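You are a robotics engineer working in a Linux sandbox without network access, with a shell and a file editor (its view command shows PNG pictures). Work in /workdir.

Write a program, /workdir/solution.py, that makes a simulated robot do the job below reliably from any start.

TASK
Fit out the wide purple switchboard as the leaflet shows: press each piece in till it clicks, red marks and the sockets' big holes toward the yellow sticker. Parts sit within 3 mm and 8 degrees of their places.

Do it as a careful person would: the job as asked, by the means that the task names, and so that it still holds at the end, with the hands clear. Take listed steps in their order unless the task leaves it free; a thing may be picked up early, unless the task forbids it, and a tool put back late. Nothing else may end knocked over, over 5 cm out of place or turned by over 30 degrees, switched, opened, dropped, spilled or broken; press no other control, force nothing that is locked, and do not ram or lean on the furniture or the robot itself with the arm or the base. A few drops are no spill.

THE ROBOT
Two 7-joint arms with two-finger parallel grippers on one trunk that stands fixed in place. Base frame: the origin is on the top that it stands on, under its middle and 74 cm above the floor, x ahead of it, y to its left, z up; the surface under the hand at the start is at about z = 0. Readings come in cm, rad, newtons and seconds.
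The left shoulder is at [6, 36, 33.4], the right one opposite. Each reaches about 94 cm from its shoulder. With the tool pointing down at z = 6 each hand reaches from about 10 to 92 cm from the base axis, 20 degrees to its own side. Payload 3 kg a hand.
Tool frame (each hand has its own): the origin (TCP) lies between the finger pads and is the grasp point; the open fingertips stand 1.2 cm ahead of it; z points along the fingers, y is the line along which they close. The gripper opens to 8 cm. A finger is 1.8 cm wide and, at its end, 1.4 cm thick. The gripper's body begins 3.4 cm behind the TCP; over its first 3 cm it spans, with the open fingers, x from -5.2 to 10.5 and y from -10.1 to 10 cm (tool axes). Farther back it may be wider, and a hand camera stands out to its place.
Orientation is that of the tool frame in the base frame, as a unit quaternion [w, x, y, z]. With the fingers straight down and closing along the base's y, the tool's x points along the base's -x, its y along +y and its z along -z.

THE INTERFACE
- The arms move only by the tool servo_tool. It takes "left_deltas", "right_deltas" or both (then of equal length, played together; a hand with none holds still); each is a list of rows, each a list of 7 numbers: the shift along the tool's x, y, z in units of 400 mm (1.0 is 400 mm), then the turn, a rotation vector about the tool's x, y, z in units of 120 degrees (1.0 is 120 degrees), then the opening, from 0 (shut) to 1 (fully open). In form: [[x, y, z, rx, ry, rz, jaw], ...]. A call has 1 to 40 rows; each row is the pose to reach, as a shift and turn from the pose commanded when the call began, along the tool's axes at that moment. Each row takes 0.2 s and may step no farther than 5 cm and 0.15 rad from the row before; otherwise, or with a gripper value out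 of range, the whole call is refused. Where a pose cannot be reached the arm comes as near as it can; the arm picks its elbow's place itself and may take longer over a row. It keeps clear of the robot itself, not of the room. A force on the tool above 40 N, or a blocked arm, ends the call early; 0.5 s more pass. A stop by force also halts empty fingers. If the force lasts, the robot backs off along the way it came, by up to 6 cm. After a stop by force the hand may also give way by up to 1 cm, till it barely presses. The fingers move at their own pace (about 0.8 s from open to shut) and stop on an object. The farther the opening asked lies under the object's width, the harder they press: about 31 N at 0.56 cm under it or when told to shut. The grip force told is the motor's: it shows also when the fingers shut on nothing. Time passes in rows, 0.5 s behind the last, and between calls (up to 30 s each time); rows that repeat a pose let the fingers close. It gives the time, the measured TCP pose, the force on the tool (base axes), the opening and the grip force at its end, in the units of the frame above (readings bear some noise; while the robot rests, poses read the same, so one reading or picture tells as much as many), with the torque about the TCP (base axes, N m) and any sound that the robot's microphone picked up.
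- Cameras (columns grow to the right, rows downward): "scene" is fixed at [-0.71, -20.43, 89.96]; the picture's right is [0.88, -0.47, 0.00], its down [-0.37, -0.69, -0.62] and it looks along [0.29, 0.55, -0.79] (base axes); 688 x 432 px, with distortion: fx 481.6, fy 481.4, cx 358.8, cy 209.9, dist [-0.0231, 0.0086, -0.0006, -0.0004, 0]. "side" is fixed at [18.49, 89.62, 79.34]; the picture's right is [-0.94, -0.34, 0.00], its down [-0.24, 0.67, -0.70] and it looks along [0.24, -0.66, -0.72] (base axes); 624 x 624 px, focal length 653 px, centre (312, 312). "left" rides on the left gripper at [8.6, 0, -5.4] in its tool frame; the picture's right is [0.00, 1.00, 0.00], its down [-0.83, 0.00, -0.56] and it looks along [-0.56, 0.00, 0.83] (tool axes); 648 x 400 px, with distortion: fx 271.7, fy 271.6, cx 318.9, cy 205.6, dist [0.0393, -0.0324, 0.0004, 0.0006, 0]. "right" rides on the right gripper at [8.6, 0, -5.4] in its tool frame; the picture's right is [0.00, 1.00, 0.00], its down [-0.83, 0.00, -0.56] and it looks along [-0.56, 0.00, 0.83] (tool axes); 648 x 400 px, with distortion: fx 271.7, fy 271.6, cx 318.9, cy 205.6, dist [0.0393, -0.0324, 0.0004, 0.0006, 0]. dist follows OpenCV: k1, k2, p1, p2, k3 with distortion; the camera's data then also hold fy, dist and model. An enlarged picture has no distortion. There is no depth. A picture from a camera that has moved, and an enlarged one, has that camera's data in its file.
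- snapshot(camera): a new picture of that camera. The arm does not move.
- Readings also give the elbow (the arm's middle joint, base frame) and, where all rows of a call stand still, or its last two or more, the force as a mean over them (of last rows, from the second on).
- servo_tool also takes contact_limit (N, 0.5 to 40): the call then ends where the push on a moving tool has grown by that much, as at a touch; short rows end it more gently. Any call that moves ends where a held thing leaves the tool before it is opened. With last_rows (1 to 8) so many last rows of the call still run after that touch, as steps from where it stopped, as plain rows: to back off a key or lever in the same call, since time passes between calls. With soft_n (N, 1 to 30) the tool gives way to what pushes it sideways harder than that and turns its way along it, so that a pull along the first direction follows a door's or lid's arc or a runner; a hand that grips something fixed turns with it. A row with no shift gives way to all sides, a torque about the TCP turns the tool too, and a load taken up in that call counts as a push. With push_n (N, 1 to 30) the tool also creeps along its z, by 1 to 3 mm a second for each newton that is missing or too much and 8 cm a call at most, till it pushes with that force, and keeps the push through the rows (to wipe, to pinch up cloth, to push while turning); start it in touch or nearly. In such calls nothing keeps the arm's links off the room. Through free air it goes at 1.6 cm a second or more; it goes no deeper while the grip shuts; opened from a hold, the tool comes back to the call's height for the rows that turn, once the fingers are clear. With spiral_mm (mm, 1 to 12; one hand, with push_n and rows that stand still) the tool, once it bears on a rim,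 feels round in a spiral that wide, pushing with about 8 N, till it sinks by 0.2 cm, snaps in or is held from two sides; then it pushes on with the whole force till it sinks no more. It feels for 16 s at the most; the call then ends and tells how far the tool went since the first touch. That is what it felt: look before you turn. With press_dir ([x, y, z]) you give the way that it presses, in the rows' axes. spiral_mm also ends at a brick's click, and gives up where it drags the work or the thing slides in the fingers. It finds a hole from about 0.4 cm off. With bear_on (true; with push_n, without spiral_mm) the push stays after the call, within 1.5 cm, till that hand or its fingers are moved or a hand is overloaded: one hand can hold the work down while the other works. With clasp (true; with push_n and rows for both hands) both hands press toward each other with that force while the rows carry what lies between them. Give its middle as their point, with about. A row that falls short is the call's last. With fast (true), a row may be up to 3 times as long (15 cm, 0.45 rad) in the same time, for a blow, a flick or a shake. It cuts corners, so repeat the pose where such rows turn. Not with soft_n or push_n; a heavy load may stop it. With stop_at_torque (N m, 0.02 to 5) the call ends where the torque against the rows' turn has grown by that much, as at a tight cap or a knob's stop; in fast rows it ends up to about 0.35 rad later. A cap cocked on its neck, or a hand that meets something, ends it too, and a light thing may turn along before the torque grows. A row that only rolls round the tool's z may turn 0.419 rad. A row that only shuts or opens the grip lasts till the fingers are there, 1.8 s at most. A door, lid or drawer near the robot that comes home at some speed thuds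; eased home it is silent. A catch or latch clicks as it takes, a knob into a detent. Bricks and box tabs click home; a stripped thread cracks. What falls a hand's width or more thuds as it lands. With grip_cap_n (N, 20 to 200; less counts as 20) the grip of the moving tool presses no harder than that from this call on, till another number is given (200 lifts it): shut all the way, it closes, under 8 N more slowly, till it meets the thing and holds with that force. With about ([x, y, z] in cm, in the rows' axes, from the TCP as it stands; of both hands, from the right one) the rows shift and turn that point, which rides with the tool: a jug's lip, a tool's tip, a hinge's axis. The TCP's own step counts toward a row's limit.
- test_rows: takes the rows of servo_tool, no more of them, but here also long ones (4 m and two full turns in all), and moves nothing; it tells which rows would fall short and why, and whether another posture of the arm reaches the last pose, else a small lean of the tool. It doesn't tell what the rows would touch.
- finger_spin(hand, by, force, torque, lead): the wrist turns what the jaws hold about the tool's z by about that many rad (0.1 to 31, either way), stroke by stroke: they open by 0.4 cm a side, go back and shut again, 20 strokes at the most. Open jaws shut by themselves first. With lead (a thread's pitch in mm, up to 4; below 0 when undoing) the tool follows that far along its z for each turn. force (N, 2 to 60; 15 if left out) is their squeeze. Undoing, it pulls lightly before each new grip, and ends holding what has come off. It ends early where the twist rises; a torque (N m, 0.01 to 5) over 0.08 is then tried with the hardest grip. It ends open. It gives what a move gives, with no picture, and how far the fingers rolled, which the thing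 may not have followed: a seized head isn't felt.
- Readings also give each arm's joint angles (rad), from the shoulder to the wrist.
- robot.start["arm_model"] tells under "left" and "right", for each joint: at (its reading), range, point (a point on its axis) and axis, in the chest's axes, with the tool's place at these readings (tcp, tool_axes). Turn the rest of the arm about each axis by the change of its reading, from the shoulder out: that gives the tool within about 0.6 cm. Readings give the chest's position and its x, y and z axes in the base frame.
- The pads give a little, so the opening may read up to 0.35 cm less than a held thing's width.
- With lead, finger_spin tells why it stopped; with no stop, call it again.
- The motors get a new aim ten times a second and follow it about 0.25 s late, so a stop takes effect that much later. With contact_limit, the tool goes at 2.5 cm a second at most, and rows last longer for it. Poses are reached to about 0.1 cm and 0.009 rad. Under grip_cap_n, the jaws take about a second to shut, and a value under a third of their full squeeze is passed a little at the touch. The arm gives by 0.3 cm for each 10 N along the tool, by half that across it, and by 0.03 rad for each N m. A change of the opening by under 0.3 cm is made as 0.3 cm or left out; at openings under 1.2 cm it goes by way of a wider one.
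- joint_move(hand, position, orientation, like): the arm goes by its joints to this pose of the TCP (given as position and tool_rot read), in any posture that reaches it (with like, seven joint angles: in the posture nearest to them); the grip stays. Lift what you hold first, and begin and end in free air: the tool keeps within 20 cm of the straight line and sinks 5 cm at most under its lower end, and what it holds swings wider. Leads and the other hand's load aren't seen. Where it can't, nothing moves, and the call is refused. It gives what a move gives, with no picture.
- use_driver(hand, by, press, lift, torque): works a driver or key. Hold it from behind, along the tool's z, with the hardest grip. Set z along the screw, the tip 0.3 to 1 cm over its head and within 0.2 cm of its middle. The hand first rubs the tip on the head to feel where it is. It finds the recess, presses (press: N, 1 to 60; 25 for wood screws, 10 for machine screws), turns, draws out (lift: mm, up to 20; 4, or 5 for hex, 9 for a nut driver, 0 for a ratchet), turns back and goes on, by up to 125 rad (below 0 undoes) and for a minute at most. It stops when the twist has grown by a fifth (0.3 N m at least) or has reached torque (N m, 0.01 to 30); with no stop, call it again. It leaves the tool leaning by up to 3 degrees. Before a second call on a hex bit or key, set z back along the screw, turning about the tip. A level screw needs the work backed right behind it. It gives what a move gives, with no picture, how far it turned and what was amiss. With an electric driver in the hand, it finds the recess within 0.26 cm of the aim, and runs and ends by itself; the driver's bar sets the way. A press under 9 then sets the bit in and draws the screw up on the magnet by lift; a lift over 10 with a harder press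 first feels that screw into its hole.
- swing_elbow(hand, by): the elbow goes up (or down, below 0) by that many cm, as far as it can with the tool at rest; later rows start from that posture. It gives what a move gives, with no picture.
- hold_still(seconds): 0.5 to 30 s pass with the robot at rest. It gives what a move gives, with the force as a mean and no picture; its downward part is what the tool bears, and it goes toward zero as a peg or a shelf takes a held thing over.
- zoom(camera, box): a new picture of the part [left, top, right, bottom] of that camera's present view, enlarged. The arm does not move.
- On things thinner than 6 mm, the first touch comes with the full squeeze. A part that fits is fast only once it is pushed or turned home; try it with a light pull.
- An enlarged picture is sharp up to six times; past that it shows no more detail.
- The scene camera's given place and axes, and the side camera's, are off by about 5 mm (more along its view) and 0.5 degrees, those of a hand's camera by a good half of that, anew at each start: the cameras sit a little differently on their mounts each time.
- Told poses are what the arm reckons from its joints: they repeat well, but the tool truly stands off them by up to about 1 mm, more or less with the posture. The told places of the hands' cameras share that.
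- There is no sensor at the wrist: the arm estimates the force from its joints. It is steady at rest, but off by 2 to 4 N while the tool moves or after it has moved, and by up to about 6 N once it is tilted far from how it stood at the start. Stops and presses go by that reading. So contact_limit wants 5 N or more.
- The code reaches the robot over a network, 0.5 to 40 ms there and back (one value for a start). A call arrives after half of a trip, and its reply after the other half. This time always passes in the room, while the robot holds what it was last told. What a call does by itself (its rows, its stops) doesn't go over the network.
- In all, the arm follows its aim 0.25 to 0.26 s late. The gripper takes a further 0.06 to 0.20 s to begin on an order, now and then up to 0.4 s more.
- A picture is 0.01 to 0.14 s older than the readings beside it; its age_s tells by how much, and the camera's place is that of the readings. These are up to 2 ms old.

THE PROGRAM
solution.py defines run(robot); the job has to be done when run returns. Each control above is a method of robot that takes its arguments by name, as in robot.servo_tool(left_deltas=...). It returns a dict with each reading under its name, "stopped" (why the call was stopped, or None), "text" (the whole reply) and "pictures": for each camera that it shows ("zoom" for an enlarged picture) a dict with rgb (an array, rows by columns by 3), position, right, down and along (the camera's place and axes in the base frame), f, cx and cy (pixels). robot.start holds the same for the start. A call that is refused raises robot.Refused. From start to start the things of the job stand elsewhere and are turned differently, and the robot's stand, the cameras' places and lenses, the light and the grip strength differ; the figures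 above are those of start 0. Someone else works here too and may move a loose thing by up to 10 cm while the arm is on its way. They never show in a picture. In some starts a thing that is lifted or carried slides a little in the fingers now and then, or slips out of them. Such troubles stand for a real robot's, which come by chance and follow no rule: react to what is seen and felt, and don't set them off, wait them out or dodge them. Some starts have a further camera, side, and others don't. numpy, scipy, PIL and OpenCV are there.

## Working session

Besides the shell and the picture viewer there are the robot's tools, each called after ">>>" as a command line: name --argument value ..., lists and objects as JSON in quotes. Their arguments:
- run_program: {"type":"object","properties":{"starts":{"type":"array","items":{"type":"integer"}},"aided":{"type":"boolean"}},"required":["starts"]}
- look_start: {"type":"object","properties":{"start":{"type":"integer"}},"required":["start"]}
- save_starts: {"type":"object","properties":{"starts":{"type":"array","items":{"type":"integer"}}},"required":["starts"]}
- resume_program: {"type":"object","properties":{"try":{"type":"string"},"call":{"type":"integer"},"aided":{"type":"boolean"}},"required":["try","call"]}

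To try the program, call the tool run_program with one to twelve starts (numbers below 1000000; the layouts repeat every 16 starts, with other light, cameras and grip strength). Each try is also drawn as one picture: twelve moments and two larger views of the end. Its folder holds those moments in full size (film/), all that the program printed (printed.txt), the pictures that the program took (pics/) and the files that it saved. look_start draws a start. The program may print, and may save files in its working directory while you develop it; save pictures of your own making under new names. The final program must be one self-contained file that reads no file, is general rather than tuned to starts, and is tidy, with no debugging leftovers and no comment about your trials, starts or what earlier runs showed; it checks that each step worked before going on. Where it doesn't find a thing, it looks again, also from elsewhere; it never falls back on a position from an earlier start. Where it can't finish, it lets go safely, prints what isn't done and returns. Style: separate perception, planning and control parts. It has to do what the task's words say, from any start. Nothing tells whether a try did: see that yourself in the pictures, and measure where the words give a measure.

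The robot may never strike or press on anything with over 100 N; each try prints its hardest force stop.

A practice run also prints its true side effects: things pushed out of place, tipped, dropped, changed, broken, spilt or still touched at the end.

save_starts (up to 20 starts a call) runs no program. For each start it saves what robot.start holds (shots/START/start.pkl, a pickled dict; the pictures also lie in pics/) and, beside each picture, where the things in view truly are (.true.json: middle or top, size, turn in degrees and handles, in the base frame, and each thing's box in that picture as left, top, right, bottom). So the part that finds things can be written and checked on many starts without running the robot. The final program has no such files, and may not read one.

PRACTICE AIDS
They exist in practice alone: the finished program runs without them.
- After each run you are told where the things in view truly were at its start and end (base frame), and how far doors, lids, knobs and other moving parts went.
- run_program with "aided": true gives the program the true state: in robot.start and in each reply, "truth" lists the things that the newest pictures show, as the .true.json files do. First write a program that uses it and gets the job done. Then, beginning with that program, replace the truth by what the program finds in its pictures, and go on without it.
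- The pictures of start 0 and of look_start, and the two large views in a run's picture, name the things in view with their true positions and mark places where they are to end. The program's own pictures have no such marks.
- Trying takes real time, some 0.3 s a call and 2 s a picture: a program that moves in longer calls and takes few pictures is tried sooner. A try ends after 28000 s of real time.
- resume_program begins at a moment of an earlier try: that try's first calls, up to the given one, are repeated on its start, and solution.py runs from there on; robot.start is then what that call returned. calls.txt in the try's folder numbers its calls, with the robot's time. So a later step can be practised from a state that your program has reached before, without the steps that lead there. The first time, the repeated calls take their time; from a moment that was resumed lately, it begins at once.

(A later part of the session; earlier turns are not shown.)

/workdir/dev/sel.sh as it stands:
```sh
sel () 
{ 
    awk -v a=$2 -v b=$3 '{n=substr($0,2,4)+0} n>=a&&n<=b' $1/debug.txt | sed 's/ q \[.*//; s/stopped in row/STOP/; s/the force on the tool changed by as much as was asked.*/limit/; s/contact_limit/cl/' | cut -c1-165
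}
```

```bash
cd /workdir; . dev/sel.sh; cd runs; sel 039_start62 240 295; ls 039_start62 039_start62/film
```

```text
[ 240 t 451.0 r  630]       servo r 10 {'cl': 12} [ 38.99 -12.08   2.03] F [-0.6  0.2  1.5] o 7.01  
[ 241 t 452.6 r  631]       servo r 1  [ 39.01 -12.12   2.05] F [0.4 0.2 1.8] o 5.72  
[ 242 t 454.3 r  633]       servo r 6  [ 39.06 -12.03  13.98] F [ 1.4 -1.   0.8] o 5.72  
[ 243 t 456.7 r  635]       joint r 0  [27.48  5.93 13.96] F [1.7 0.9 0.5] o 5.72  
[ 244 t 456.7 r  636] part_in_hand [27.45  5.96 11.79] y-89.5 t0.5 sup 0.97 n 73 (0.1s)
[ 244 t 456.7 r  636] sight_held hold [-0.06 -0.    2.12] moved [-0.06 -0.    0.12] turn [-0.2  -0.   -0.11] (0.1s)
[ 244 t 456.7 r  636] board_near [31.52  9.55  4.93] y-89.9 t0.2 sup 0.97 n 384 (0.2s)
[ 245 t 459.2 r  638]       servo r 9 {'cl': 12} [27.58  5.95 10.17] F [0.6 0.1 0.9] o 5.72  
[ 246 t 461.6 r  640]       servo r 9 {'cl': 12} [27.53  5.84  7.72] F [0.4 0.4 1.1] o 5.72  
[ 247 t 461.6 r  641] part_in_hand [27.53  5.86  5.6 ] y-89.9 t0.1 sup 0.95 n 71 (0.1s)
[ 247 t 461.6 r  641] sight_held hold [-0.05 -0.01  2.11] moved [ 0.01 -0.   -0.  ] turn [ 0.03  0.12 -0.08] (0.1s)
[ 247 t 461.6 r  641] board_tracked [31.55  9.57  4.96] y-89.8 t0.2 sup 0.92 n 127 (0.0s)
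[ 248 t 464.4 r  643]       servo r 11 {'cl': 7} [27.57  5.96  6.66] F [ 0.7 -0.9  2.1] o 5.72  
[ 249 t 465.4 r  644]       servo r 1  [27.57  5.96  6.66] F [ 0.8 -0.9  2.2] o 6.42  
[ 250 t 466.3 r  644]       servo r 2  [27.58  5.93  8.46] F [1.  0.3 0.2] o 6.42  
[ 251 t 466.3 r  645] board_tracked [31.54  9.55  4.94] y-89.9 t0.2 sup 0.92 n 133 (0.0s)
[ 251 t 466.3 r  645] part_in_place [27.51  5.94  3.7 ] y-90.1 t0.3 sup 1.00 n 62 (0.1s)
[ 251 t 466.3 r  645] height_in_place switch 0.110 (0.1s)
[ 252 t 467.6 r  646]       servo r 1  [27.58  5.92  8.46] F [1.  0.2 0.1] o 3.42  
[ 253 t 468.9 r  647]       servo r 4 {'cl': 12} [27.59  5.95  6.96] F [-0.5  1.2  1.8] o 3.42  
[ 254 t 473.2 r  652]       servo r 32 {'cl': 28} [27.6   6.01  6.6 ] F [0.6 1.5 4.6] o 3.42 STOP 19 (right hand): limit
[ 255 t 474.1 r  653]       servo r 2  [27.46  5.85  8.86] F [0.5 0.7 0.6] o 6.42  
[ 256 t 474.1 r  654] board_tracked [31.53  9.56  4.95] y-89.8 t0.2 sup 0.93 n 132 (0.0s)
[ 256 t 474.1 r  654] part_in_place [27.53  5.96  3.59] y-89.8 t0.1 sup 1.00 n 40 (0.1s)
[ 256 t 474.1 r  654] height_in_place switch 0.002 (0.1s)
[ 257 t 475.6 r  655]       servo r 4  [27.62  6.02 14.03] F [-0.2  0.8  0.8] o 6.42  
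[ 257 t 475.6 r  657] next_transfer =========== switch (7.2, -4, -1.35) left from [57.1  38.04 -0.  ] y-105.3 t0.0 cost 5.5 grasp 2.0 w 5.8 p0 r0 o0.7 sh0.0 STAGE [ 
[ 258 t 481.4 r  661]       joint r 0  [ 53.97 -29.13  65.32] F [-0.3 -0.5  0.6] o 6.42  
[ 259 t 482.6 r  661]       joint r 0  [ 46.27 -42.14  71.94] F [ 1.4 -0.2  0.4] o 6.42  
[ 260 t 485.8 r  664]       joint l 0  [38.77 63.28 19.44] F [-0.1 -1.9 -0.1] o 6.18  
[ 261 t 487.8 r  665]       joint l 0  [56.97 37.3  13.99] F [0.4 0.2 0. ] o 6.18  
[ 262 t 487.8 r  666] review switch [57.09 37.87 -0.  ] y-105.6 t0.0 (0.1s)
[ 263 t 488.9 r  667]       servo l 1  [56.85 37.43 14.05] F [ 0.5 -0.2 -0.1] o 6.98  
[ 264 t 493.4 r  670]       servo l 20 {'cl': 12} [56.98 37.26  4.97] F [-1.  -0.3 -1.1] o 6.98  
[ 265 t 495.9 r  672]       servo l 10 {'cl': 12} [56.94 37.29  2.02] F [ 0.5 -1.4  0.1] o 6.98  
[ 266 t 497.5 r  673]       servo l 1  [56.94 37.29  2.02] F [ 0.5 -1.4  0.1] o 5.69  
[ 267 t 499.2 r  675]       servo l 6  [56.89 37.14 13.97] F [-1.7  1.7 -2.1] o 5.69  
[ 268 t 500.9 r  677]       joint l 0  [55.19 39.65 30.59] F [ 0.8 -0.1 -2.9] o 5.69  
[ 269 t 502.7 r  679]       joint l 0  [51.66  0.87 22.18] F [-3.1 -0.8  3.6] o 5.69 stopped (left hand): the force on the tool passed its limit at 40 N (the reading
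[ 269 t 502.7 r  679] !!!!!! SETBACK the left arm was stopped: stopped (left hand): the force on the tool passed its limit at 40 N (the readings are from after the s
[ 270 t 504.0 r  681]       joint l 0  [49.2  -3.69 21.63] F [-2.5  3.1  3.4] o 5.69 stopped (left hand): the force on the tool passed its limit at 47 N (the reading
[ 270 t 504.0 r  681] !!!!!! SETBACK the left arm was stopped: stopped (left hand): the force on the tool passed its limit at 47 N (the readings are from after the s
[ 271 t 505.2 r  683]       joint l 0  [47.51 -6.36 21.29] F [-1.1  3.4  3.7] o 5.69 stopped (left hand): the force on the tool passed its limit at 47 N (the reading
[ 271 t 505.2 r  683] !!!!!! SETBACK the left arm was stopped: stopped (left hand): the force on the tool passed its limit at 47 N (the readings are from after the s
[ 272 t 506.3 r  685]       joint l 0  [47.15 -7.04 21.17] F [0.2 1.4 0.8] o 5.69 stopped (left hand): the force on the tool passed its limit at 40 N (the readings a
[ 272 t 506.3 r  685] !!!!!! SETBACK the left arm was stopped: stopped (left hand): the force on the tool passed its limit at 40 N (the readings are from after the s
[ 273 t 507.5 r  686]       servo l 40 {'cl': 7} [47.23 -6.98 21.05] F [-0.1  2.2  2.1] o 5.69 STOP 4 (left hand): limit
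[ 274 t 508.5 r  688]       servo l 1  [47.23 -6.98 21.08] F [0.3 1.8 1. ] o 6.7  
[ 275 t 510.2 r  689]       joint l 0  [29.07 -4.37 42.7 ] F [-1.9  1.7 -3. ] o 6.7  
[ 276 t 511.2 r  690]       servo l 1  [29.12 -4.46 42.68] F [-2.   1.8 -3.3] o 7.99  
[ 281 t 514.1 r  695]       joint l 0  [37.27 43.62 42.65] F [ 0.7 -4.   0.5] o 7.99  
[ 285 t 514.1 r  699] board_near [30.23  9.36  4.96] y90.0 t0.2 sup 0.23 n 180 (0.6s)
[ 285 t 514.1 r  700] board_near [31.44  9.71  4.96] y-90.0 t0.3 sup 0.97 n 812 (0.6s)
[ 285 t 514.1 r  700] board_near [31.46 23.98  5.39] y89.4 t1.0 sup 0.17 n 131 (0.5s)
[ 285 t 514.1 r  701] board_near [31.46 23.95  5.12] y-90.1 t1.5 sup 0.21 n 167 (0.6s)
[ 285 t 514.1 r  701] board_near [30.47  9.26  4.88] y91.2 t0.4 sup 0.17 n 129 (0.5s)
[ 285 t 514.1 r  702] board_near [31.46  9.62  4.87] y-90.0 t0.0 sup 0.99 n 786 (0.5s)
[ 285 t 514.1 r  703] board_near [30.46 27.64  4.88] y90.0 t0.1 sup 0.14 n 107 (0.5s)
[ 285 t 514.1 r  703] board_near [31.53 26.9   4.72] y-90.3 t0.1 sup 0.16 n 129 (0.5s)
[ 285 t 514.1 r  740] find_leads 0.64[ 36. -25.   1.] 0.64[ 36. -26.   1.] 0.61[ 29. -27.   1.] 0.61[ 29. -27.   1.] (20.2s)
[ 285 t 514.1 r  778] find_leads 0.54[36.  9.  6.] 0.53[33.  1.  6.] 0.50[33.  9.  6.] 0.49[33.  1.  6.] (19.7s)
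[ 286 t 546.0 r  791]       joint l 0  [52.4  10.47 30.43] F [ 0.1  1.7 -3.1] o 7.99  
[ 287 t 547.2 r  792]       joint l 0  [50.67 -2.55 27.38] F [-2.3  4.7  4.3] o 7.97 stopped (left hand): the force on the tool passed its limit at 41 N (the reading
[ 287 t 547.2 r  792] !!!!!! SETBACK the left arm was stopped: stopped (left hand): the force on the tool passed its limit at 41 N (the readings are from after the s
[ 288 t 549.7 r  794]       joint r 0  [ 43.05 -38.76  75.39] F [ 0.1 -1.   0.1] o 6.42  
[ 289 t 551.1 r  795]       joint l 0  [48.   -7.   26.03] F [ 0.1  1.9 -2. ] o 7.99 stopped (left hand): the force on the tool passed its limit at 54 N (the reading
[ 289 t 551.1 r  795] !!!!!! SETBACK the left arm was stopped: stopped (left hand): the force on the tool passed its limit at 54 N (the readings are from after the s
[ 290 t 552.6 r  796]       joint l 0  [55.   16.48 55.46] F [-1.8  1.1 -0.3] o 7.99  
[ 291 t 554.5 r  797]       joint l 0  [45.34 41.79 72.88] F [ 1.2 -2.2 -1.5] o 7.99  
[ 292 t 555.7 r  797]       joint r 0  [ 53.29 -16.58  62.92] F [ 0.5 -0.8  1.2] o 6.42  
[ 293 t 557.3 r  798]       joint r 0  [39.75  9.04 19.67] F [0.5 0.  2.8] o 6.42  
[ 294 t 558.6 r  799]       servo r 3  [39.75  9.02 19.65] F [0.3 0.  3. ] o 8.0  
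039_start62:
calls.txt
debug.txt
film
film.png
jumps.pkl
pics
printed.txt
solution.py
views.pkl
z0002.jpg
z0004.jpg
z0007.jpg
z0008.jpg
z0009.jpg
z0010.jpg
z0013.jpg
z0014.jpg
z0015.jpg
z0016.jpg
z0019.jpg
z0028.jpg
z0029.jpg
z0030.jpg
z0031.jpg
z0033.jpg
z0034.jpg
z0035.jpg
z0036.jpg
z0039.jpg
z0041.jpg
z0043.jpg
z0045.jpg
z0047.jpg
z0055.jpg
z0058.jpg
z0062.jpg
z0067.jpg
z0071.jpg
z0078.jpg
z0081.jpg
z0085.jpg
z0090.jpg
z0094.jpg
z0101.jpg
z0104.jpg
z0108.jpg
z0113.jpg
z0117.jpg
z0124.jpg
z0127.jpg
z0131.jpg
z0136.jpg
z0140.jpg
z0147.jpg
z0150.jpg
z0154.jpg
z0159.jpg
z0163.jpg
z0170.jpg
z0173.jpg
z0177.jpg
z0182.jpg
z0186.jpg
z0199.jpg
z0207.jpg
z0210.jpg
z0214.jpg
z0219.jpg
z0224.jpg
z0237.jpg
z0244.jpg
z0247.jpg
z0251.jpg
z0256.jpg
z0262.jpg
z0277.jpg
z0278.jpg
z0279.jpg
z0280.jpg
z0282.jpg
z0283.jpg
z0284.jpg
z0285.jpg
z0295.jpg
z0297.jpg
z0299.jpg
z0301.jpg
z0304.jpg
z0306.jpg
z0308.jpg
z0310.jpg
z0312.jpg
z0313.jpg
z0314.jpg
z0315.jpg
z0320.jpg
z0322.jpg
z0324.jpg
z0326.jpg
z0329.jpg
z0331.jpg
z0333.jpg
z0335.jpg
z0338.jpg
z0339.jpg
z0340.jpg
z0341.jpg
z0345.jpg
z0347.jpg
z0349.jpg
z0351.jpg
z0354.jpg
z0356.jpg
z0358.jpg
z0360.jpg
z0364.jpg
z0365.jpg
z0366.jpg
z0367.jpg
z0373.jpg
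z0375.jpg
z0377.jpg
z0379.jpg
z0381.jpg
z0383.jpg
z0385.jpg
z0387.jpg
z0389.jpg
z0390.jpg
z0391.jpg
z0392.jpg
z0397.jpg
z0399.jpg
z0401.jpg
z0406.jpg
z0408.jpg
z0410.jpg
z0412.jpg
z0415.jpg
z0416.jpg
z0417.jpg
z0418.jpg
z0422.jpg
z0424.jpg
z0426.jpg
z0428.jpg
z0431.jpg
z0433.jpg
z0435.jpg
z0437.jpg
z0439.jpg
z0440.jpg
z0441.jpg
z0442.jpg
z0445.jpg
z0447.jpg
z0449.jpg
z0451.jpg
z0456.jpg
z0458.jpg
z0460.jpg
z0462.jpg
z0464.jpg
z0465.jpg
z0466.jpg
z0467.jpg
z0469.jpg
z0470.jpg
z0471.jpg
z0472.jpg
z0476.jpg
z0478.jpg
z0480.jpg
z0482.jpg
z0488.jpg
z0490.jpg
z0495.jpg
z0497.jpg
z0499.jpg
z0501.jpg
z0509.jpg
z0510.jpg
z0511.jpg
z0512.jpg
z0514.jpg
z0515.jpg
z0516.jpg
z0517.jpg
z0522.jpg
z0524.jpg
z0526.jpg
z0528.jpg
z0536.jpg
z0537.jpg
z0538.jpg
z0539.jpg
z0543.jpg
z0544.jpg
z0545.jpg
z0546.jpg
z0551.jpg
z0553.jpg
z0555.jpg
z0557.jpg
z0565.jpg
z0566.jpg
z0567.jpg
z0568.jpg
z0570.jpg
z0571.jpg
z0572.jpg
z0573.jpg
z0578.jpg
z0580.jpg
z0582.jpg
z0584.jpg
z0592.jpg
z0593.jpg
z0594.jpg
z0595.jpg
z0597.jpg
z0598.jpg
z0599.jpg
z0600.jpg
z0604.jpg
z0606.jpg
z0608.jpg
z0610.jpg

039_start62/film:
00_0s.png
01_57s.png
02_113s.png
03_162s.png
04_232s.png
05_323s.png
06_403s.png
07_575s.png
08_836s.png
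09_1129s.png
10_1289s.png
11_1518s.png
```

```bash
cd /workdir; cat src/c_world.py src/f_reach.py src/g_plan.py
```

```text
@dataclass(eq=False)
class Part:
    kind: Kind
    frame: np.ndarray
    score: float = 1.0      # how well its outline and colours were seen
    outline: float = 1.0    # how well its outline alone was

    @property
    def stray(self):
        """Whether it lies any other way than upright on the top."""
        return tilt_of(self.frame) > 3 * DEG or abs(self.frame[2, 3]) > 0.3

    @property
    def middle(self):
        return carry(self.frame, Z * self.kind.crown / 2)

    def covers(self, point, margin):
        return (abs(carry(inverse(self.frame), point)[:2]) < np.divide(self.kind.size, 2) + margin).all()


def stands_in(kind, seat, frame):
    """Whether a part at the frame is in the place with this seat, upright and the right way round."""
    error = inverse(seat) @ frame
    return (np.linalg.norm(error[:2, 3]) < 0.45 and error[2, 3] < kind.sink - 0.1
            and abs(yaw_of(error)) < 7 * DEG and tilt_of(error) < 16 * DEG)


@dataclass
class World:
    """What the program knows of the room."""
    board: np.ndarray = None
    leaflets: list = field(default_factory=list)
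    loose: list = field(default_factory=list)
    fitted: list = field(default_factory=list)
    last_seen: list = field(default_factory=list)
    clutter: np.ndarray = field(default_factory=lambda: np.zeros((0, 3)))

    def open_places(self):
        return [place for place in PLACES if place not in self.fitted]

    def missing_kinds(self):
        """The kinds of which fewer parts are known than are still wanted."""
        wanted, known = [place.kind for place in self.open_places()], [part.kind for part in self.loose]
        return [kind for kind in KINDS if wanted.count(kind) > known.count(kind)]

    def lose(self, part, point):
        """Forgets where the part is, but for a point near which to look for it."""
        self.loose = [other for other in self.loose if other is not part]
        self.last_seen.append(point)

    def large_things(self):
        things = [(leaflet, LEAFLET.boxes) for leaflet in self.leaflets]
        return things + ([(self.board, assembly(tuple(self.fitted)).boxes)] if self.board is not None else [])

    def small_things(self, without=()):
        return [(part.frame, part.kind.shape.boxes) for part in self.loose if part not in without]


# ======================================================================================================
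# Planning: postures and the room that they need
# ======================================================================================================

class Solids:
    """Boxes in the base frame, from pairs of a frame (or many frames) and the boxes that ride on it."""

    def __init__(self, things):
        turns, centres, halves = [], [], []
        for frames, boxes in things:
            frames = np.reshape(frames, (-1, 4, 4))
            turns.append(np.repeat(frames[:, :3, :3], len(boxes), axis=0))
            centres.append((boxes[:, 0] @ frames[:, :3, :3].transpose(0, 2, 1) + frames[:, None, :3, 3]).reshape(-1, 3))
            halves.append(np.tile(boxes[:, 1], (len(frames), 1)))
        self.turns, self.centres, self.halves = map(np.concatenate, (turns, centres, halves))

    def distances(self, points):
        """From each point to each box; below zero inside it."""
        axes = self.turns.transpose(1, 0, 2).reshape(3, -1)
        local = (points @ axes).reshape(*points.shape[:-1], len(self.centres), 3)
        beyond = abs(local - np.einsum("mi,mij->mj", self.centres, self.turns)) - self.halves
        return np.linalg.norm(np.maximum(beyond, 0), axis=-1) + np.minimum(beyond.max(-1), 0)

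    def gap(self, other, limit=4.0):
        """The least room between these boxes and the other's, by separating axes; limit at the most."""
        mine, theirs = np.nonzero(other.distances(self.centres) < np.linalg.norm(self.halves, axis=1)[:, None] + limit)
        if not len(mine):
            return limit
        a, b = self.turns[mine].transpose(0, 2, 1), other.turns[theirs].transpose(0, 2, 1)
        axes = unit(np.concatenate([a, b, np.cross(a[:, :, None], b[:, None]).reshape(-1, 9, 3)], axis=1))
        room = abs(axes @ (self.centres[mine] - other.centres[theirs])[..., None])
        for sides, halves in ((a, self.halves[mine]), (b, other.halves[theirs])):
            room -= abs(axes @ sides.transpose(0, 2, 1)) @ halves[..., None]
        room[np.linalg.norm(axes, axis=-1) < 0.5] = -np.inf
        return min(limit, room.max(1).min())


class Chain:
    """The kinematics of one arm. A posture is a row of seven joint angles."""

    def __init__(self, start, name):
        model = start["arm_model"][name]
        self.shoulder = np.array(start["chest position"]) + np.array(model["point"][1]) @ np.array(start["chest axes"])
        self.low, self.high = np.array(model["range"]).T
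        self.high[3] -= 0.08
        self.low[4], self.high[4] = -1.5, 1.5    # short of where the wrist flips over
        self.signs = np.where(np.arange(7) % 2, 1, np.sign(model["axis"][0][2]))
        self.link = ARM_BALLS[:, 0].astype(int)

    def forward(self, postures):
        """The tool's poses and the centres of the arm's balls."""
        angles = np.atleast_2d(postures) * self.signs
        turns = [rot(2, np.zeros(len(angles)))]
        for joint in range(7):
            turns.append(turns[-1] @ rot(1 if joint % 2 else 2, angles[:, joint]))
        elbow = turns[3] @ UPPER_ARM
        wrist = elbow + turns[4] @ FOREARM
        tool = wrist + turns[6] @ WRIST
        origins = [0 * elbow] * 4 + [elbow - turns[4] @ UPPER_ARM, wrist - turns[5] @ (UPPER_ARM + FOREARM),
                                     wrist - turns[6] @ (UPPER_ARM + FOREARM),
                                     tool - turns[7] @ (UPPER_ARM + FOREARM + WRIST)]
        balls = np.einsum("knij,kj->nki", np.array(turns)[self.link], ARM_BALLS[:, 1:4])
        tools = np.tile(np.eye(4), (len(angles), 1, 1))
        tools[:, :3, :3], tools[:, :3, 3] = turns[7], tool + self.shoulder
        return tools, balls + np.array(origins)[self.link].transpose(1, 0, 2) + self.shoulder

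    def postures(self, tool):
        """Postures that reach the pose, over the last joint's range in two branches; NaN where there is none."""
        q7 = np.linspace(self.low[6], self.high[6], 145) * self.signs[6]
        sixth = tool[:3, :3] @ rot(2, -q7)
        wrist = tool[:3, 3] - sixth @ WRIST - self.shoulder
        upper, fore = np.linalg.norm(UPPER_ARM), np.linalg.norm(FOREARM)
        found = []
        with np.errstate(invalid="ignore"):
            bend = np.arccos(((wrist ** 2).sum(1) - upper ** 2 - fore ** 2) / (2 * upper * fore))
            q4 = np.arctan2(*UPPER_ARM[::2]) - np.arctan2(*FOREARM[::2]) + bend
            in_fourth, in_sixth = rot(1, -q4) @ UPPER_ARM + FOREARM, np.einsum("nji,nj->ni", sixth, wrist)
            swing = np.arccos(in_fourth[:, 2] / np.hypot(in_sixth[:, 0], in_sixth[:, 2]))
            q6 = (1.8 - swing - np.arctan2(in_sixth[:, 0], in_sixth[:, 2])) % (2 * np.pi) - 1.8
            in_fifth = np.einsum("nij,nj->ni", rot(1, q6), in_sixth) * np.sign(in_fourth[:, :1])
            q5 = -np.arctan2(in_fifth[:, 1], in_fifth[:, 0])
            for shoulder_side in (1, -1):
                third = shoulder_side * sixth @ rot(1, -q6) @ rot(2, -q5) @ rot(1, -q4)
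                q1, q3 = np.arctan2(third[:, 1, 2], third[:, 0, 2]), np.arctan2(third[:, 2, 1], -third[:, 2, 0])
                q2 = shoulder_side * np.arccos(np.clip(shoulder_side * third[:, 2, 2], -1, 1))
                found.append(np.stack([q1, q2, q3, q4, q5, q6, q7], 1) * self.signs)
        return np.concatenate(found)

    def slack(self, postures):
        """How far the postures keep from the joints' limits. The elbow folds less far while the forearm is twisted."""
        room = np.minimum(postures - self.low, self.high - postures)
        room[..., 3] -= 0.17 * np.sin(postures[..., 4]) ** 4
        return np.nan_to_num(room.min(-1), nan=-1)

    def folded_up(self, twist):
        """A posture high above the work, pointing ahead; twist turns the shoulder's housings."""
        return np.array([twist, -0.2, -twist, 1.1, 0, 2.2, 0]) * self.signs


OTHER = {"left": "right", "right": "left"}
UNSEEN = Shape().solid((120, 0, 14), (200, 400, 28)).solid((117, 0, 50), (100, 400, 200)).boxes
WALL = Shape().solid((50, 0, 50), (100, 400, 200)).boxes
HAND = Solids([(np.eye(4), HAND_BOXES)])


class Room:
    """Tells how freely one arm moves while the other stands still."""

    def __init__(self, chains, name, idle_posture, world, without=()):
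        self.name, self.chain = name, chains[name]
        other_tool, (self.other_balls,) = chains[OTHER[name]].forward(idle_posture)
        large = [(np.eye(4), FIXTURES), (other_tool, HAND_BOXES)] + world.large_things()
        if world.leaflets:
            large.append((pose(X * max(carry(leaflet, Y * LEAFLET_SIZE[1])[0] for leaflet in world.leaflets)), WALL))
        else:
            large.append((np.eye(4), UNSEEN))
        self.large = Solids([(frame, boxes[:len(FIXTURES)]) for frame, boxes in large])
        self.all = Solids(large + world.small_things(without))

    def hand_gap(self, tools, bulk):
        return Solids([(np.asarray(tools) @ offset, boxes) for offset, boxes in bulk]).gap(self.all)

    def arm_gap(self, postures):
        """For each posture the least room of the links, and that between the hand and the robot."""
        tools, balls = self.chain.forward(postures)
        link, radius = self.chain.link, ARM_BALLS[:, 4]
        gaps = [(self.large.distances(balls[:, link > 2]).min(-1) - radius[link > 2]).min(-1)]
        other = np.broadcast_to(self.other_balls, balls.shape)
        for mine, those, theirs in ((link > 2, other, link >= 0), (link > 4, balls, link < 3)):
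            between = np.linalg.norm(balls[:, mine, None] - those[:, None, theirs], axis=-1)
            gaps.append((between - radius[mine, None] - radius[theirs]).min((1, 2)))
            local = (those[:, theirs] - tools[:, None, :3, 3]) @ tools[:, :3, :3]
            gaps.append((HAND.distances(local).min(-1) - radius[theirs]).min(-1))
        return np.min(gaps, axis=0)

    def best_posture(self, tools, near):
        """A posture for the first pose from which the arm can go on through the others, and its cost."""
        track = []
        for tool in tools:
            postures = self.chain.postures(tool)
            postures = postures[self.chain.slack(postures) > 0.04]
            if not len(postures):
                return None, np.inf
            chosen = cdist(track[-1], postures).argmin(1) if track else slice(None, None, len(postures) // 30 + 1)
            track.append(postures[chosen])
        track = np.array(track)
        stride = abs(np.diff(track, axis=0, prepend=track[:1])).max((0, 2))
        gap = self.arm_gap(track.reshape(-1, 7)).reshape(len(tools), -1).min(0)
        cost = (4 * np.maximum(0.3 - self.chain.slack(track).min(0), 0) + np.interp(gap, (1.2, 1.8, 4), (9, 1.3, 0))
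                + stride + 0.2 * abs(track[0] - near).max(1) + 0.15 * (track[-1][:, [2, 4]] ** 2).sum(1))
        cost[(gap < 1.2) | (stride > 1)] = np.inf
        return track[0, cost.argmin()], cost.min()

    def free_between(self, start, goal, bulk, hand_margin, arm_margin):
        steps = np.linspace(start, goal, int(abs(goal - start).max() / 0.06) + 2)
        tools = self.chain.forward(steps)[0]
        points = tools[:, :3, 3]
        way = unit(points[-1] - points[0])
        along = np.clip((points - points[0]) @ way, 0, np.linalg.norm(points[-1] - points[0]))
        return (np.linalg.norm(points - points[0] - along[:, None] * way, axis=1).max() < 18
                and points[:, 2].min() > points[[0, -1], 2].min() - 4
                and self.hand_gap(tools, bulk) >= hand_margin and self.arm_gap(steps).min() >= arm_margin)

    def paths(self, start, goal, bulk):
        """Lists of postures that lead to the goal along straight joint moves, the short ones first."""
        hand_margin = min(2.5, self.hand_gap(self.chain.forward([start, goal])[0], bulk) - 0.3)
        arm_margin = min(2.5, self.arm_gap([start, goal]).min() - 0.3)

        def free(a, b):
            return self.free_between(a, b, bulk, hand_margin, arm_margin)

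        if free(start, goal):
            yield [goal]
        random = np.random.default_rng(0)
        vias = start + random.uniform(0, 1, (500, 1)) * (goal - start)
        vias += random.normal(size=vias.shape) * random.uniform(0.05, 0.7, (500, 1))
        vias = vias[self.chain.slack(vias) > 0.06]
        vias = vias[self.arm_gap(vias) > arm_margin + 1]
        from_start, to_goal = [], []
        for via in sorted(vias, key=lambda via: np.linalg.norm(via - start) + np.linalg.norm(via - goal)):
            there, onward = free(start, via), free(via, goal)
            if there and onward:
                yield [via, goal]
            elif there or onward:
                (from_start if there else to_goal).append(via)
        pairs = sorted(itertools.product(from_start, to_goal), key=lambda pair: np.linalg.norm(pair[0] - pair[1]))
        yield from ([*pair, goal] for pair in pairs[:200] if free(*pair))


# ======================================================================================================
# Planning: grasps and transfers
# ======================================================================================================

HOLD_DEPTH = 0.48      # how far ahead of the TCP the held point lies
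LEAST_PURCHASE = 0.35  # with less of a part between the pads, they may squeeze it out
LEAST_ENTRY = 0.4      # how far a part has to be in its place before the fingers let go
HOVER = 3.0            # the length of the straight way in to a stop
TRAVEL_HEIGHT = 14.0
WORK_MIDDLE = np.array([32.0, 5, 0])


@dataclass(eq=False)
class Grasp:
    """A way to hold a part, in the part's frame. Leaning, skewed, off-centre and shallow ones are for cramped spots."""
    kind: Kind
    yaw: float
    pitch: float = 0.0      # round the line along which the fingers close; a half turn comes from behind
    roll: float = 0.0
    skew: float = 0.0
    offset: float = 0.0     # along the face that is held, from its middle
    shallow: float = 0.0    # how much nearer to the fingertips it is held
    by_foot: bool = False
    cost: float = 0.0

    @property
    def across(self):
        """The axis of the part along which the fingers close."""
        return int(abs(np.cos(self.yaw)) > 0.5)

    @property
    def size(self):
        return self.kind.foot[0] if self.by_foot else self.kind.size

    @property
    def width(self):
        return self.size[self.across]

    @property
    def span(self):
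        """The room that the part takes between the fingers as they come in."""
        return (self.width + 1.8 * np.sin(abs(self.skew))) / np.cos(self.skew)

    @property
    def fits(self):
        """Whether the part can be set into its place with it."""
        plain = -20 * DEG < self.pitch < 35 * DEG and not (self.roll or self.skew or self.offset or self.by_foot)
< truncated lines 297-406 >
...ndarray
    opening: float
    cost: float


@dataclass
class Transfer:
    """One part brought by one hand to a target: its place, or a spot from which it is easier to take.
    There is no pick if the part stands in its place already."""
    name: str
    part: Part
    grasp: Grasp
    idle: np.ndarray
    pick: Stop
    target: np.ndarray = None
    drop: Stop = None
    place: Place = None

    @property
    def cost(self):
        return self.grasp.cost + sum(stop.cost for stop in (self.pick, self.drop) if stop)


class Planner:
    """Chooses hand, grasp and postures. It avoids what has failed before."""

    def __init__(self, start, world):
        self.chains = {name: Chain(start, name) for name in OTHER}
        self.world = world
        self.failures = []    # pairs of a hand and a pose at which it had a setback
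        self.pressed = []     # places in which a stray part was pressed as it stood

    def idle_posture(self, name, point=None):
        """Where the arm waits while the other works at the point: its shoulder's housings turned aside."""
        chain = self.chains[name]
        if point is None or np.linalg.norm((point - chain.shoulder)[:2]) > 30:
            point = WORK_MIDDLE
        return chain.folded_up(np.clip(np.arctan2(*(point - chain.shoulder)[1::-1]), -2, 2))

    def fixed_things(self):
        return [(np.eye(4), FIXTURES[1:4])] + [(pose(chain.shoulder), FOOT) for chain in self.chains.values()]

    def room(self, name, idle, without=()):
        return Room(self.chains, name, idle, self.world, without)

    def viewpoint(self, point, postures):
        """The hand that best looks straight down from the point, its posture, and that of the other arm."""
        found = []
        for name, yaw in itertools.product(OTHER, np.arange(4) * np.pi / 2):
            idle = self.idle_posture(OTHER[name], point)
            room, turn = self.room(name, idle), downward(yaw, CAMERA_SLANT)
            tool = pose(point - turn @ CAMERA[:3, 3], turn)
            posture, cost = room.best_posture([tool], postures[name])
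            if cost < np.inf and room.hand_gap(tool, bulk_of(FULL_OPENING)) > 2.5:
                found.append((cost + 2 * abs(np.sin(yaw)), name, posture, idle))
        return min(found, key=lambda entry: entry[0])[1:] if found else None

    def ways_in(self, room, tool):
        """Pairs of a hover pose and a pose above it, with what they cost."""
        point = tool[:3, 3]
        outward, inward = unit(np.array([point - room.chain.shoulder, WORK_MIDDLE - point]) * (1, 1, 0))
        axis = -tool[:3, 2]
        leaning = [(axis, Z, 0), (Z, Z, 0.5)] + [(axis, axis, 0)] * bool(axis[2] > 0.6)
        backs = [(Z, Z, 0)] if axis[2] > 0.999 else leaning
        for aside, (back, up, cost) in itertools.product((0 * Z, 6 * outward, 6 * inward, 12 * inward), backs):
            hover = pose(HOVER * back) @ tool
            rise = up * max(TRAVEL_HEIGHT - hover[2, 3], 1) / up[2]
            yield hover, pose(rise + aside) @ hover, cost + np.linalg.norm(aside) / 15

    def stop(self, room, kind, hold, frame, openings, near, margin=0.2, berth=-np.inf):
        """How the hand gets to hold the part at this frame, or None. It has to keep margin from the known things
        and berth from the clutter."""
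        tool, best = frame @ inverse(hold), None
        gaps = [room.hand_gap(tool, bulk_of(opening)) for opening in openings]
        risks = [5 * max(0.4 - gap, 0) + 0.8 * index if gap >= margin else np.inf for index, gap in enumerate(gaps)]
        if min(risks) == np.inf or room.best_posture([tool], near)[1] == np.inf:
            return None
        opening = openings[np.argmin(risks)]
        empty, loaded = bulk_of(opening), bulk_of(opening, kind, hold)
        for hover, above, cost in self.ways_in(room, tool):
            if best and best.cost < cost + 1.5:
                continue
            way = [between(hover, above, share) for share in (0, 0.2, 0.4, 0.6, 0.8, 1)]
            if min(room.hand_gap(between(tool, hover, 0.5), empty), room.hand_gap(way, loaded)) >= margin:
                posture, effort = room.best_posture([above, hover, tool], near)
                clutter = Solids([([tool, *way[:2]], hand_boxes(opening))]).distances(self.world.clutter).min(initial=9)
                cost += effort + 0.5 * max(3 - room.hand_gap(above, loaded), 0) + 6 * np.clip(1.5 - clutter, 0, 1.5)
                if clutter > berth and cost < (best.cost if best else np.inf):
                    best = Stop(tool, hover, above, posture, opening, cost)
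        if best:
            failed = sum(name == room.name and alike(where, tool, 3, 0.2) for name, where in self.failures)
            best.cost += min(risks) + 6 * failed
        return best

    def pick(self, room, idle, part, grasp, near):
        stop = self.stop(room, part.kind, grasp.hold, part.frame, (grasp.span + 1.2, grasp.span + 0.7), near)
        return stop and Transfer(room.name, part, grasp, idle, stop)

    def picks(self, part, postures, grasps, without=(), place=None):
        """The ways to take the part with these grasps, and on to the place, but for those far worse than the best."""
        idles = {name: self.idle_posture(OTHER[name], part.frame[:3, 3]) for name in OTHER}
        rooms = [self.room(name, idle, (part, *without)) for name, idle in idles.items()]
        found = []
        for grasp, room in ((grasp, room) for grasp in grasps if grasp.purchase > LEAST_PURCHASE for room in rooms):
            if grasp.cost > 0.1 and grasp.cost + 0.5 > min((pick.cost for pick in found), default=np.inf):
                break
            pick = self.pick(room, idles[room.name], part, grasp, postures[room.name])
            if pick:
                found += self.set_in(pick, place) if place else [pick]
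        return sorted(found, key=lambda pick: pick.cost)

    def set_in(self, pick, place):
        """The ways to go on from the pick and set the part into the place."""
        kind, room = place.kind, self.room(pick.name, pick.idle, (pick.part,))
        for target in place.targets():
            entered = self.world.board @ raised(target, kind.sink - LEAST_ENTRY + 0.1)
            stop = self.stop(room, kind, pick.grasp.hold, entered, [pick.grasp.width + 0.6], pick.pick.posture, 0)
            if stop:
                yield replace(pick, target=target, drop=stop, place=place)

    def entry_depth(self, transfer, hold):
        """How far the fingers can take the part into its place."""
        sink, room = transfer.part.kind.sink, self.room(transfer.name, transfer.idle, (transfer.part,))
        for depth in np.arange(sink - 0.3, LEAST_ENTRY, -0.04):
            tool = self.world.board @ raised(transfer.target, sink - depth) @ inverse(hold)
            if room.hand_gap(tool, bulk_of(transfer.drop.opening)) > 0.08:
                return depth
        return LEAST_ENTRY

    def put_down(self, pick, frame):
        """The way to go on from the pick and set the part down on the top, if the hand can."""
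        room, grasp = self.room(pick.name, pick.idle, (pick.part,)), pick.grasp
        stop = self.stop(room, pick.part.kind, grasp.held, frame, [grasp.parting], pick.pick.posture, berth=1.5)
        return stop and replace(pick, target=frame, drop=stop)

    def direct(self, part, place, postures):
        return self.picks(part, postures, FITTING_GRASPS[part.kind], place=place)

    def free_spots(self, part):
        """Bare spots on the top between the arms, the roomy and handy ones first."""
        spots = grid(np.arange(18, 46, 3), span(33, 3), [1.0])
        spots = spots[abs(spots[:, 1] - self.world.board[1, 3]) < 32]
        room = Solids(self.world.large_things() + self.world.small_things((part,))).distances(spots).min(-1)
        room = np.minimum(room, cdist(spots[:, :2], self.world.clutter[:, :2]).min(1, initial=99))
        order = np.argsort(0.5 * np.maximum(8 - room, 0) + np.linalg.norm(spots - WORK_MIDDLE, axis=1) / 15)
        chosen = []
        for spot in spots[order][room[order] > 4.2] * (1, 1, 0):
            if all(np.linalg.norm(spot - other) > 5 for other in chosen):
                chosen.append(spot)
        return chosen

    def by_way_of_the_top(self, part, place, postures):
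        """The best way to move the part to a spot from which it can go to its place, and the cost of both legs."""
        picks = self.picks(part, postures, GRASPS[part.kind])[:6]
        best, least, lying = None, np.inf, part.frame
        for count, spot in enumerate(self.free_spots(part)[:10] if picks else []):
            if count >= 2 and best:
                break
            for yaw in yaw_of(self.world.board) + np.arange(8 if part.kind.marked else 4) * np.pi / 4:
                part.frame = level(spot, yaw)
                onward = min((way.cost for way in self.direct(part, place, postures)), default=np.inf)
                for pick, half_turns in itertools.product(picks, range(1 if part.kind.marked else 2)):
                    frame = level(spot, yaw + np.pi * half_turns)
                    way = pick.cost + onward + 0.5 < least and self.put_down(pick, frame)
                    if way and way.cost + onward < least:
                        best, least = way, way.cost + onward
        part.frame = lying
        return best, least

    def clearing(self, part, postures):
        """A transfer that takes away a neighbour which keeps the fingers from the part."""
        near = [other for other in self.world.loose
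                if other is not part and not other.stray and apart(other.frame, part.frame)[0] < 14]
        if self.picks(part, postures, grasps_of(part.kind, part.frame) if part.stray else GRASPS[part.kind], near):
            for other in sorted(near, key=lambda other: apart(other.frame, part.frame)[0]):
                own_place = next(place for place in PLACES[::-1] if place.kind is other.kind)
                way, _ = self.by_way_of_the_top(other, own_place, postures)
                if way:
                    return way
        return None

    def transfer(self, place, postures, working):
        """The next transfer toward filling the place; working is the hand that moved last."""
        parts = [part for part in self.world.loose if part.kind is place.kind and not part.stray]
        ways = [(way, way.cost + (way.name != working)) for part in parts for way in self.direct(part, place, postures)]
        for part in sorted(parts, key=lambda part: np.linalg.norm(part.frame[:3, 3] - WORK_MIDDLE)):
            awkward = min((cost for _, cost in ways), default=np.inf) > 7
            if awkward and not any(way and not way.place for way, _ in ways):
                way, cost = self.by_way_of_the_top(part, place, postures)
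                ways.append((way, cost + 2))
        way = min(ways, key=lambda entry: entry[1], default=(None,))[0]
        return way or first(self.clearing(part, postures) for part in parts)

    def renewed(self, transfer, near):
        """The same transfer for the world as it is now known, or None if it cannot be done any more."""
        room = self.room(transfer.name, transfer.idle, (transfer.part,))
        pick = self.pick(room, transfer.idle, transfer.part, transfer.grasp, near)
        return pick and self.onward(replace(transfer, pick=pick.pick))

    def onward(self, transfer):
        """The transfer with its second half planned anew, or None."""
        if transfer.place:
            return min(self.set_in(transfer, transfer.place), key=lambda way: way.cost, default=None)
        return self.put_down(transfer, transfer.target)

    def aside(self, transfer):
        """The best way to put the held part down anywhere, upright or ready to be stood up; or None."""
        transfer, best, least = replace(transfer, place=None), None, np.inf
        for count, spot in enumerate(self.free_spots(transfer.part)[:12]):
            if count >= 2 and least < 12:
                break
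            for release, yaw in itertools.product(transfer.grasp.releases, np.arange(8) * np.pi / 4):
                way = self.put_down(transfer, level(spot, yaw) @ release)
                cost = way.drop.cost + self.cost_to_come(way) if way else np.inf
                if cost < least:
                    best, least = way, cost
        return best

    def cost_to_come(self, way):
        """What it costs to take the part up again, if it is let go too far from upright to stand."""
        kind, tilt = way.part.kind, tilt_of(way.target)
        if tilt < kind.toppling:
            return 0.0
        topple = turned(unit(np.cross(Z, way.target[:3, 2])) * max(np.pi / 2 - tilt, 0))
        frame = pose(way.target[:3, 3], topple @ way.target[:3, :3])
        fallen = Part(kind, raised(frame, -lowest(frame, kind.shape.boxes)))
        postures = {name: self.idle_posture(name) for name in OTHER}
        picks = self.picks(fallen, postures, grasps_of(kind, fallen.frame), (way.part,))
        return picks[0].cost if picks else 99.0

    def pressing(self, part, postures):
        """If the stray part stands in an open place of its kind, the right way round: how to press it home there."""
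        places = [place for place in self.world.open_places()
                  if place.kind is part.kind and self.pressed.count(place) < 2]
        for place, target in ((place, target) for place in places for target in place.targets()):
            if stands_in(part.kind, self.world.board @ target, part.frame):
                ways, on_the_rim = [], self.world.board @ raised(target, part.kind.sink)
                for name, grasp in itertools.product(OTHER, FITTING_GRASPS[part.kind]):
                    idle = self.idle_posture(OTHER[name], part.frame[:3, 3])
                    room = self.room(name, idle, (part,))
                    stop = self.stop(room, part.kind, grasp.hold, on_the_rim, [grasp.width + 0.6], postures[name], 0)
                    ways += [Transfer(name, part, grasp, idle, None, target, stop, place)] if stop else []
                return min(ways, key=lambda way: way.cost, default=None)
        return None

    def rescue(self, part, postures):
        """A transfer that presses a stray part home, or brings it onto the top, upright or nearer to it; or None."""
        picks = (pick for grasps in (grasps_of(part.kind, part.frame), pinches_of(part))
                 for pick in self.picks(part, postures, grasps))
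        return self.pressing(part, postures) or first(map(self.aside, picks)) or self.clearing(part, postures)

    def next_transfer(self, places, postures, working):
        """What to do next toward filling the places, stray parts first; or None."""
        rescues = (self.rescue(part, postures) for part in self.world.loose if part.stray)
        transfers = (self.transfer(place, postures, working) for place in places)
        return first(itertools.chain(rescues, transfers))
```

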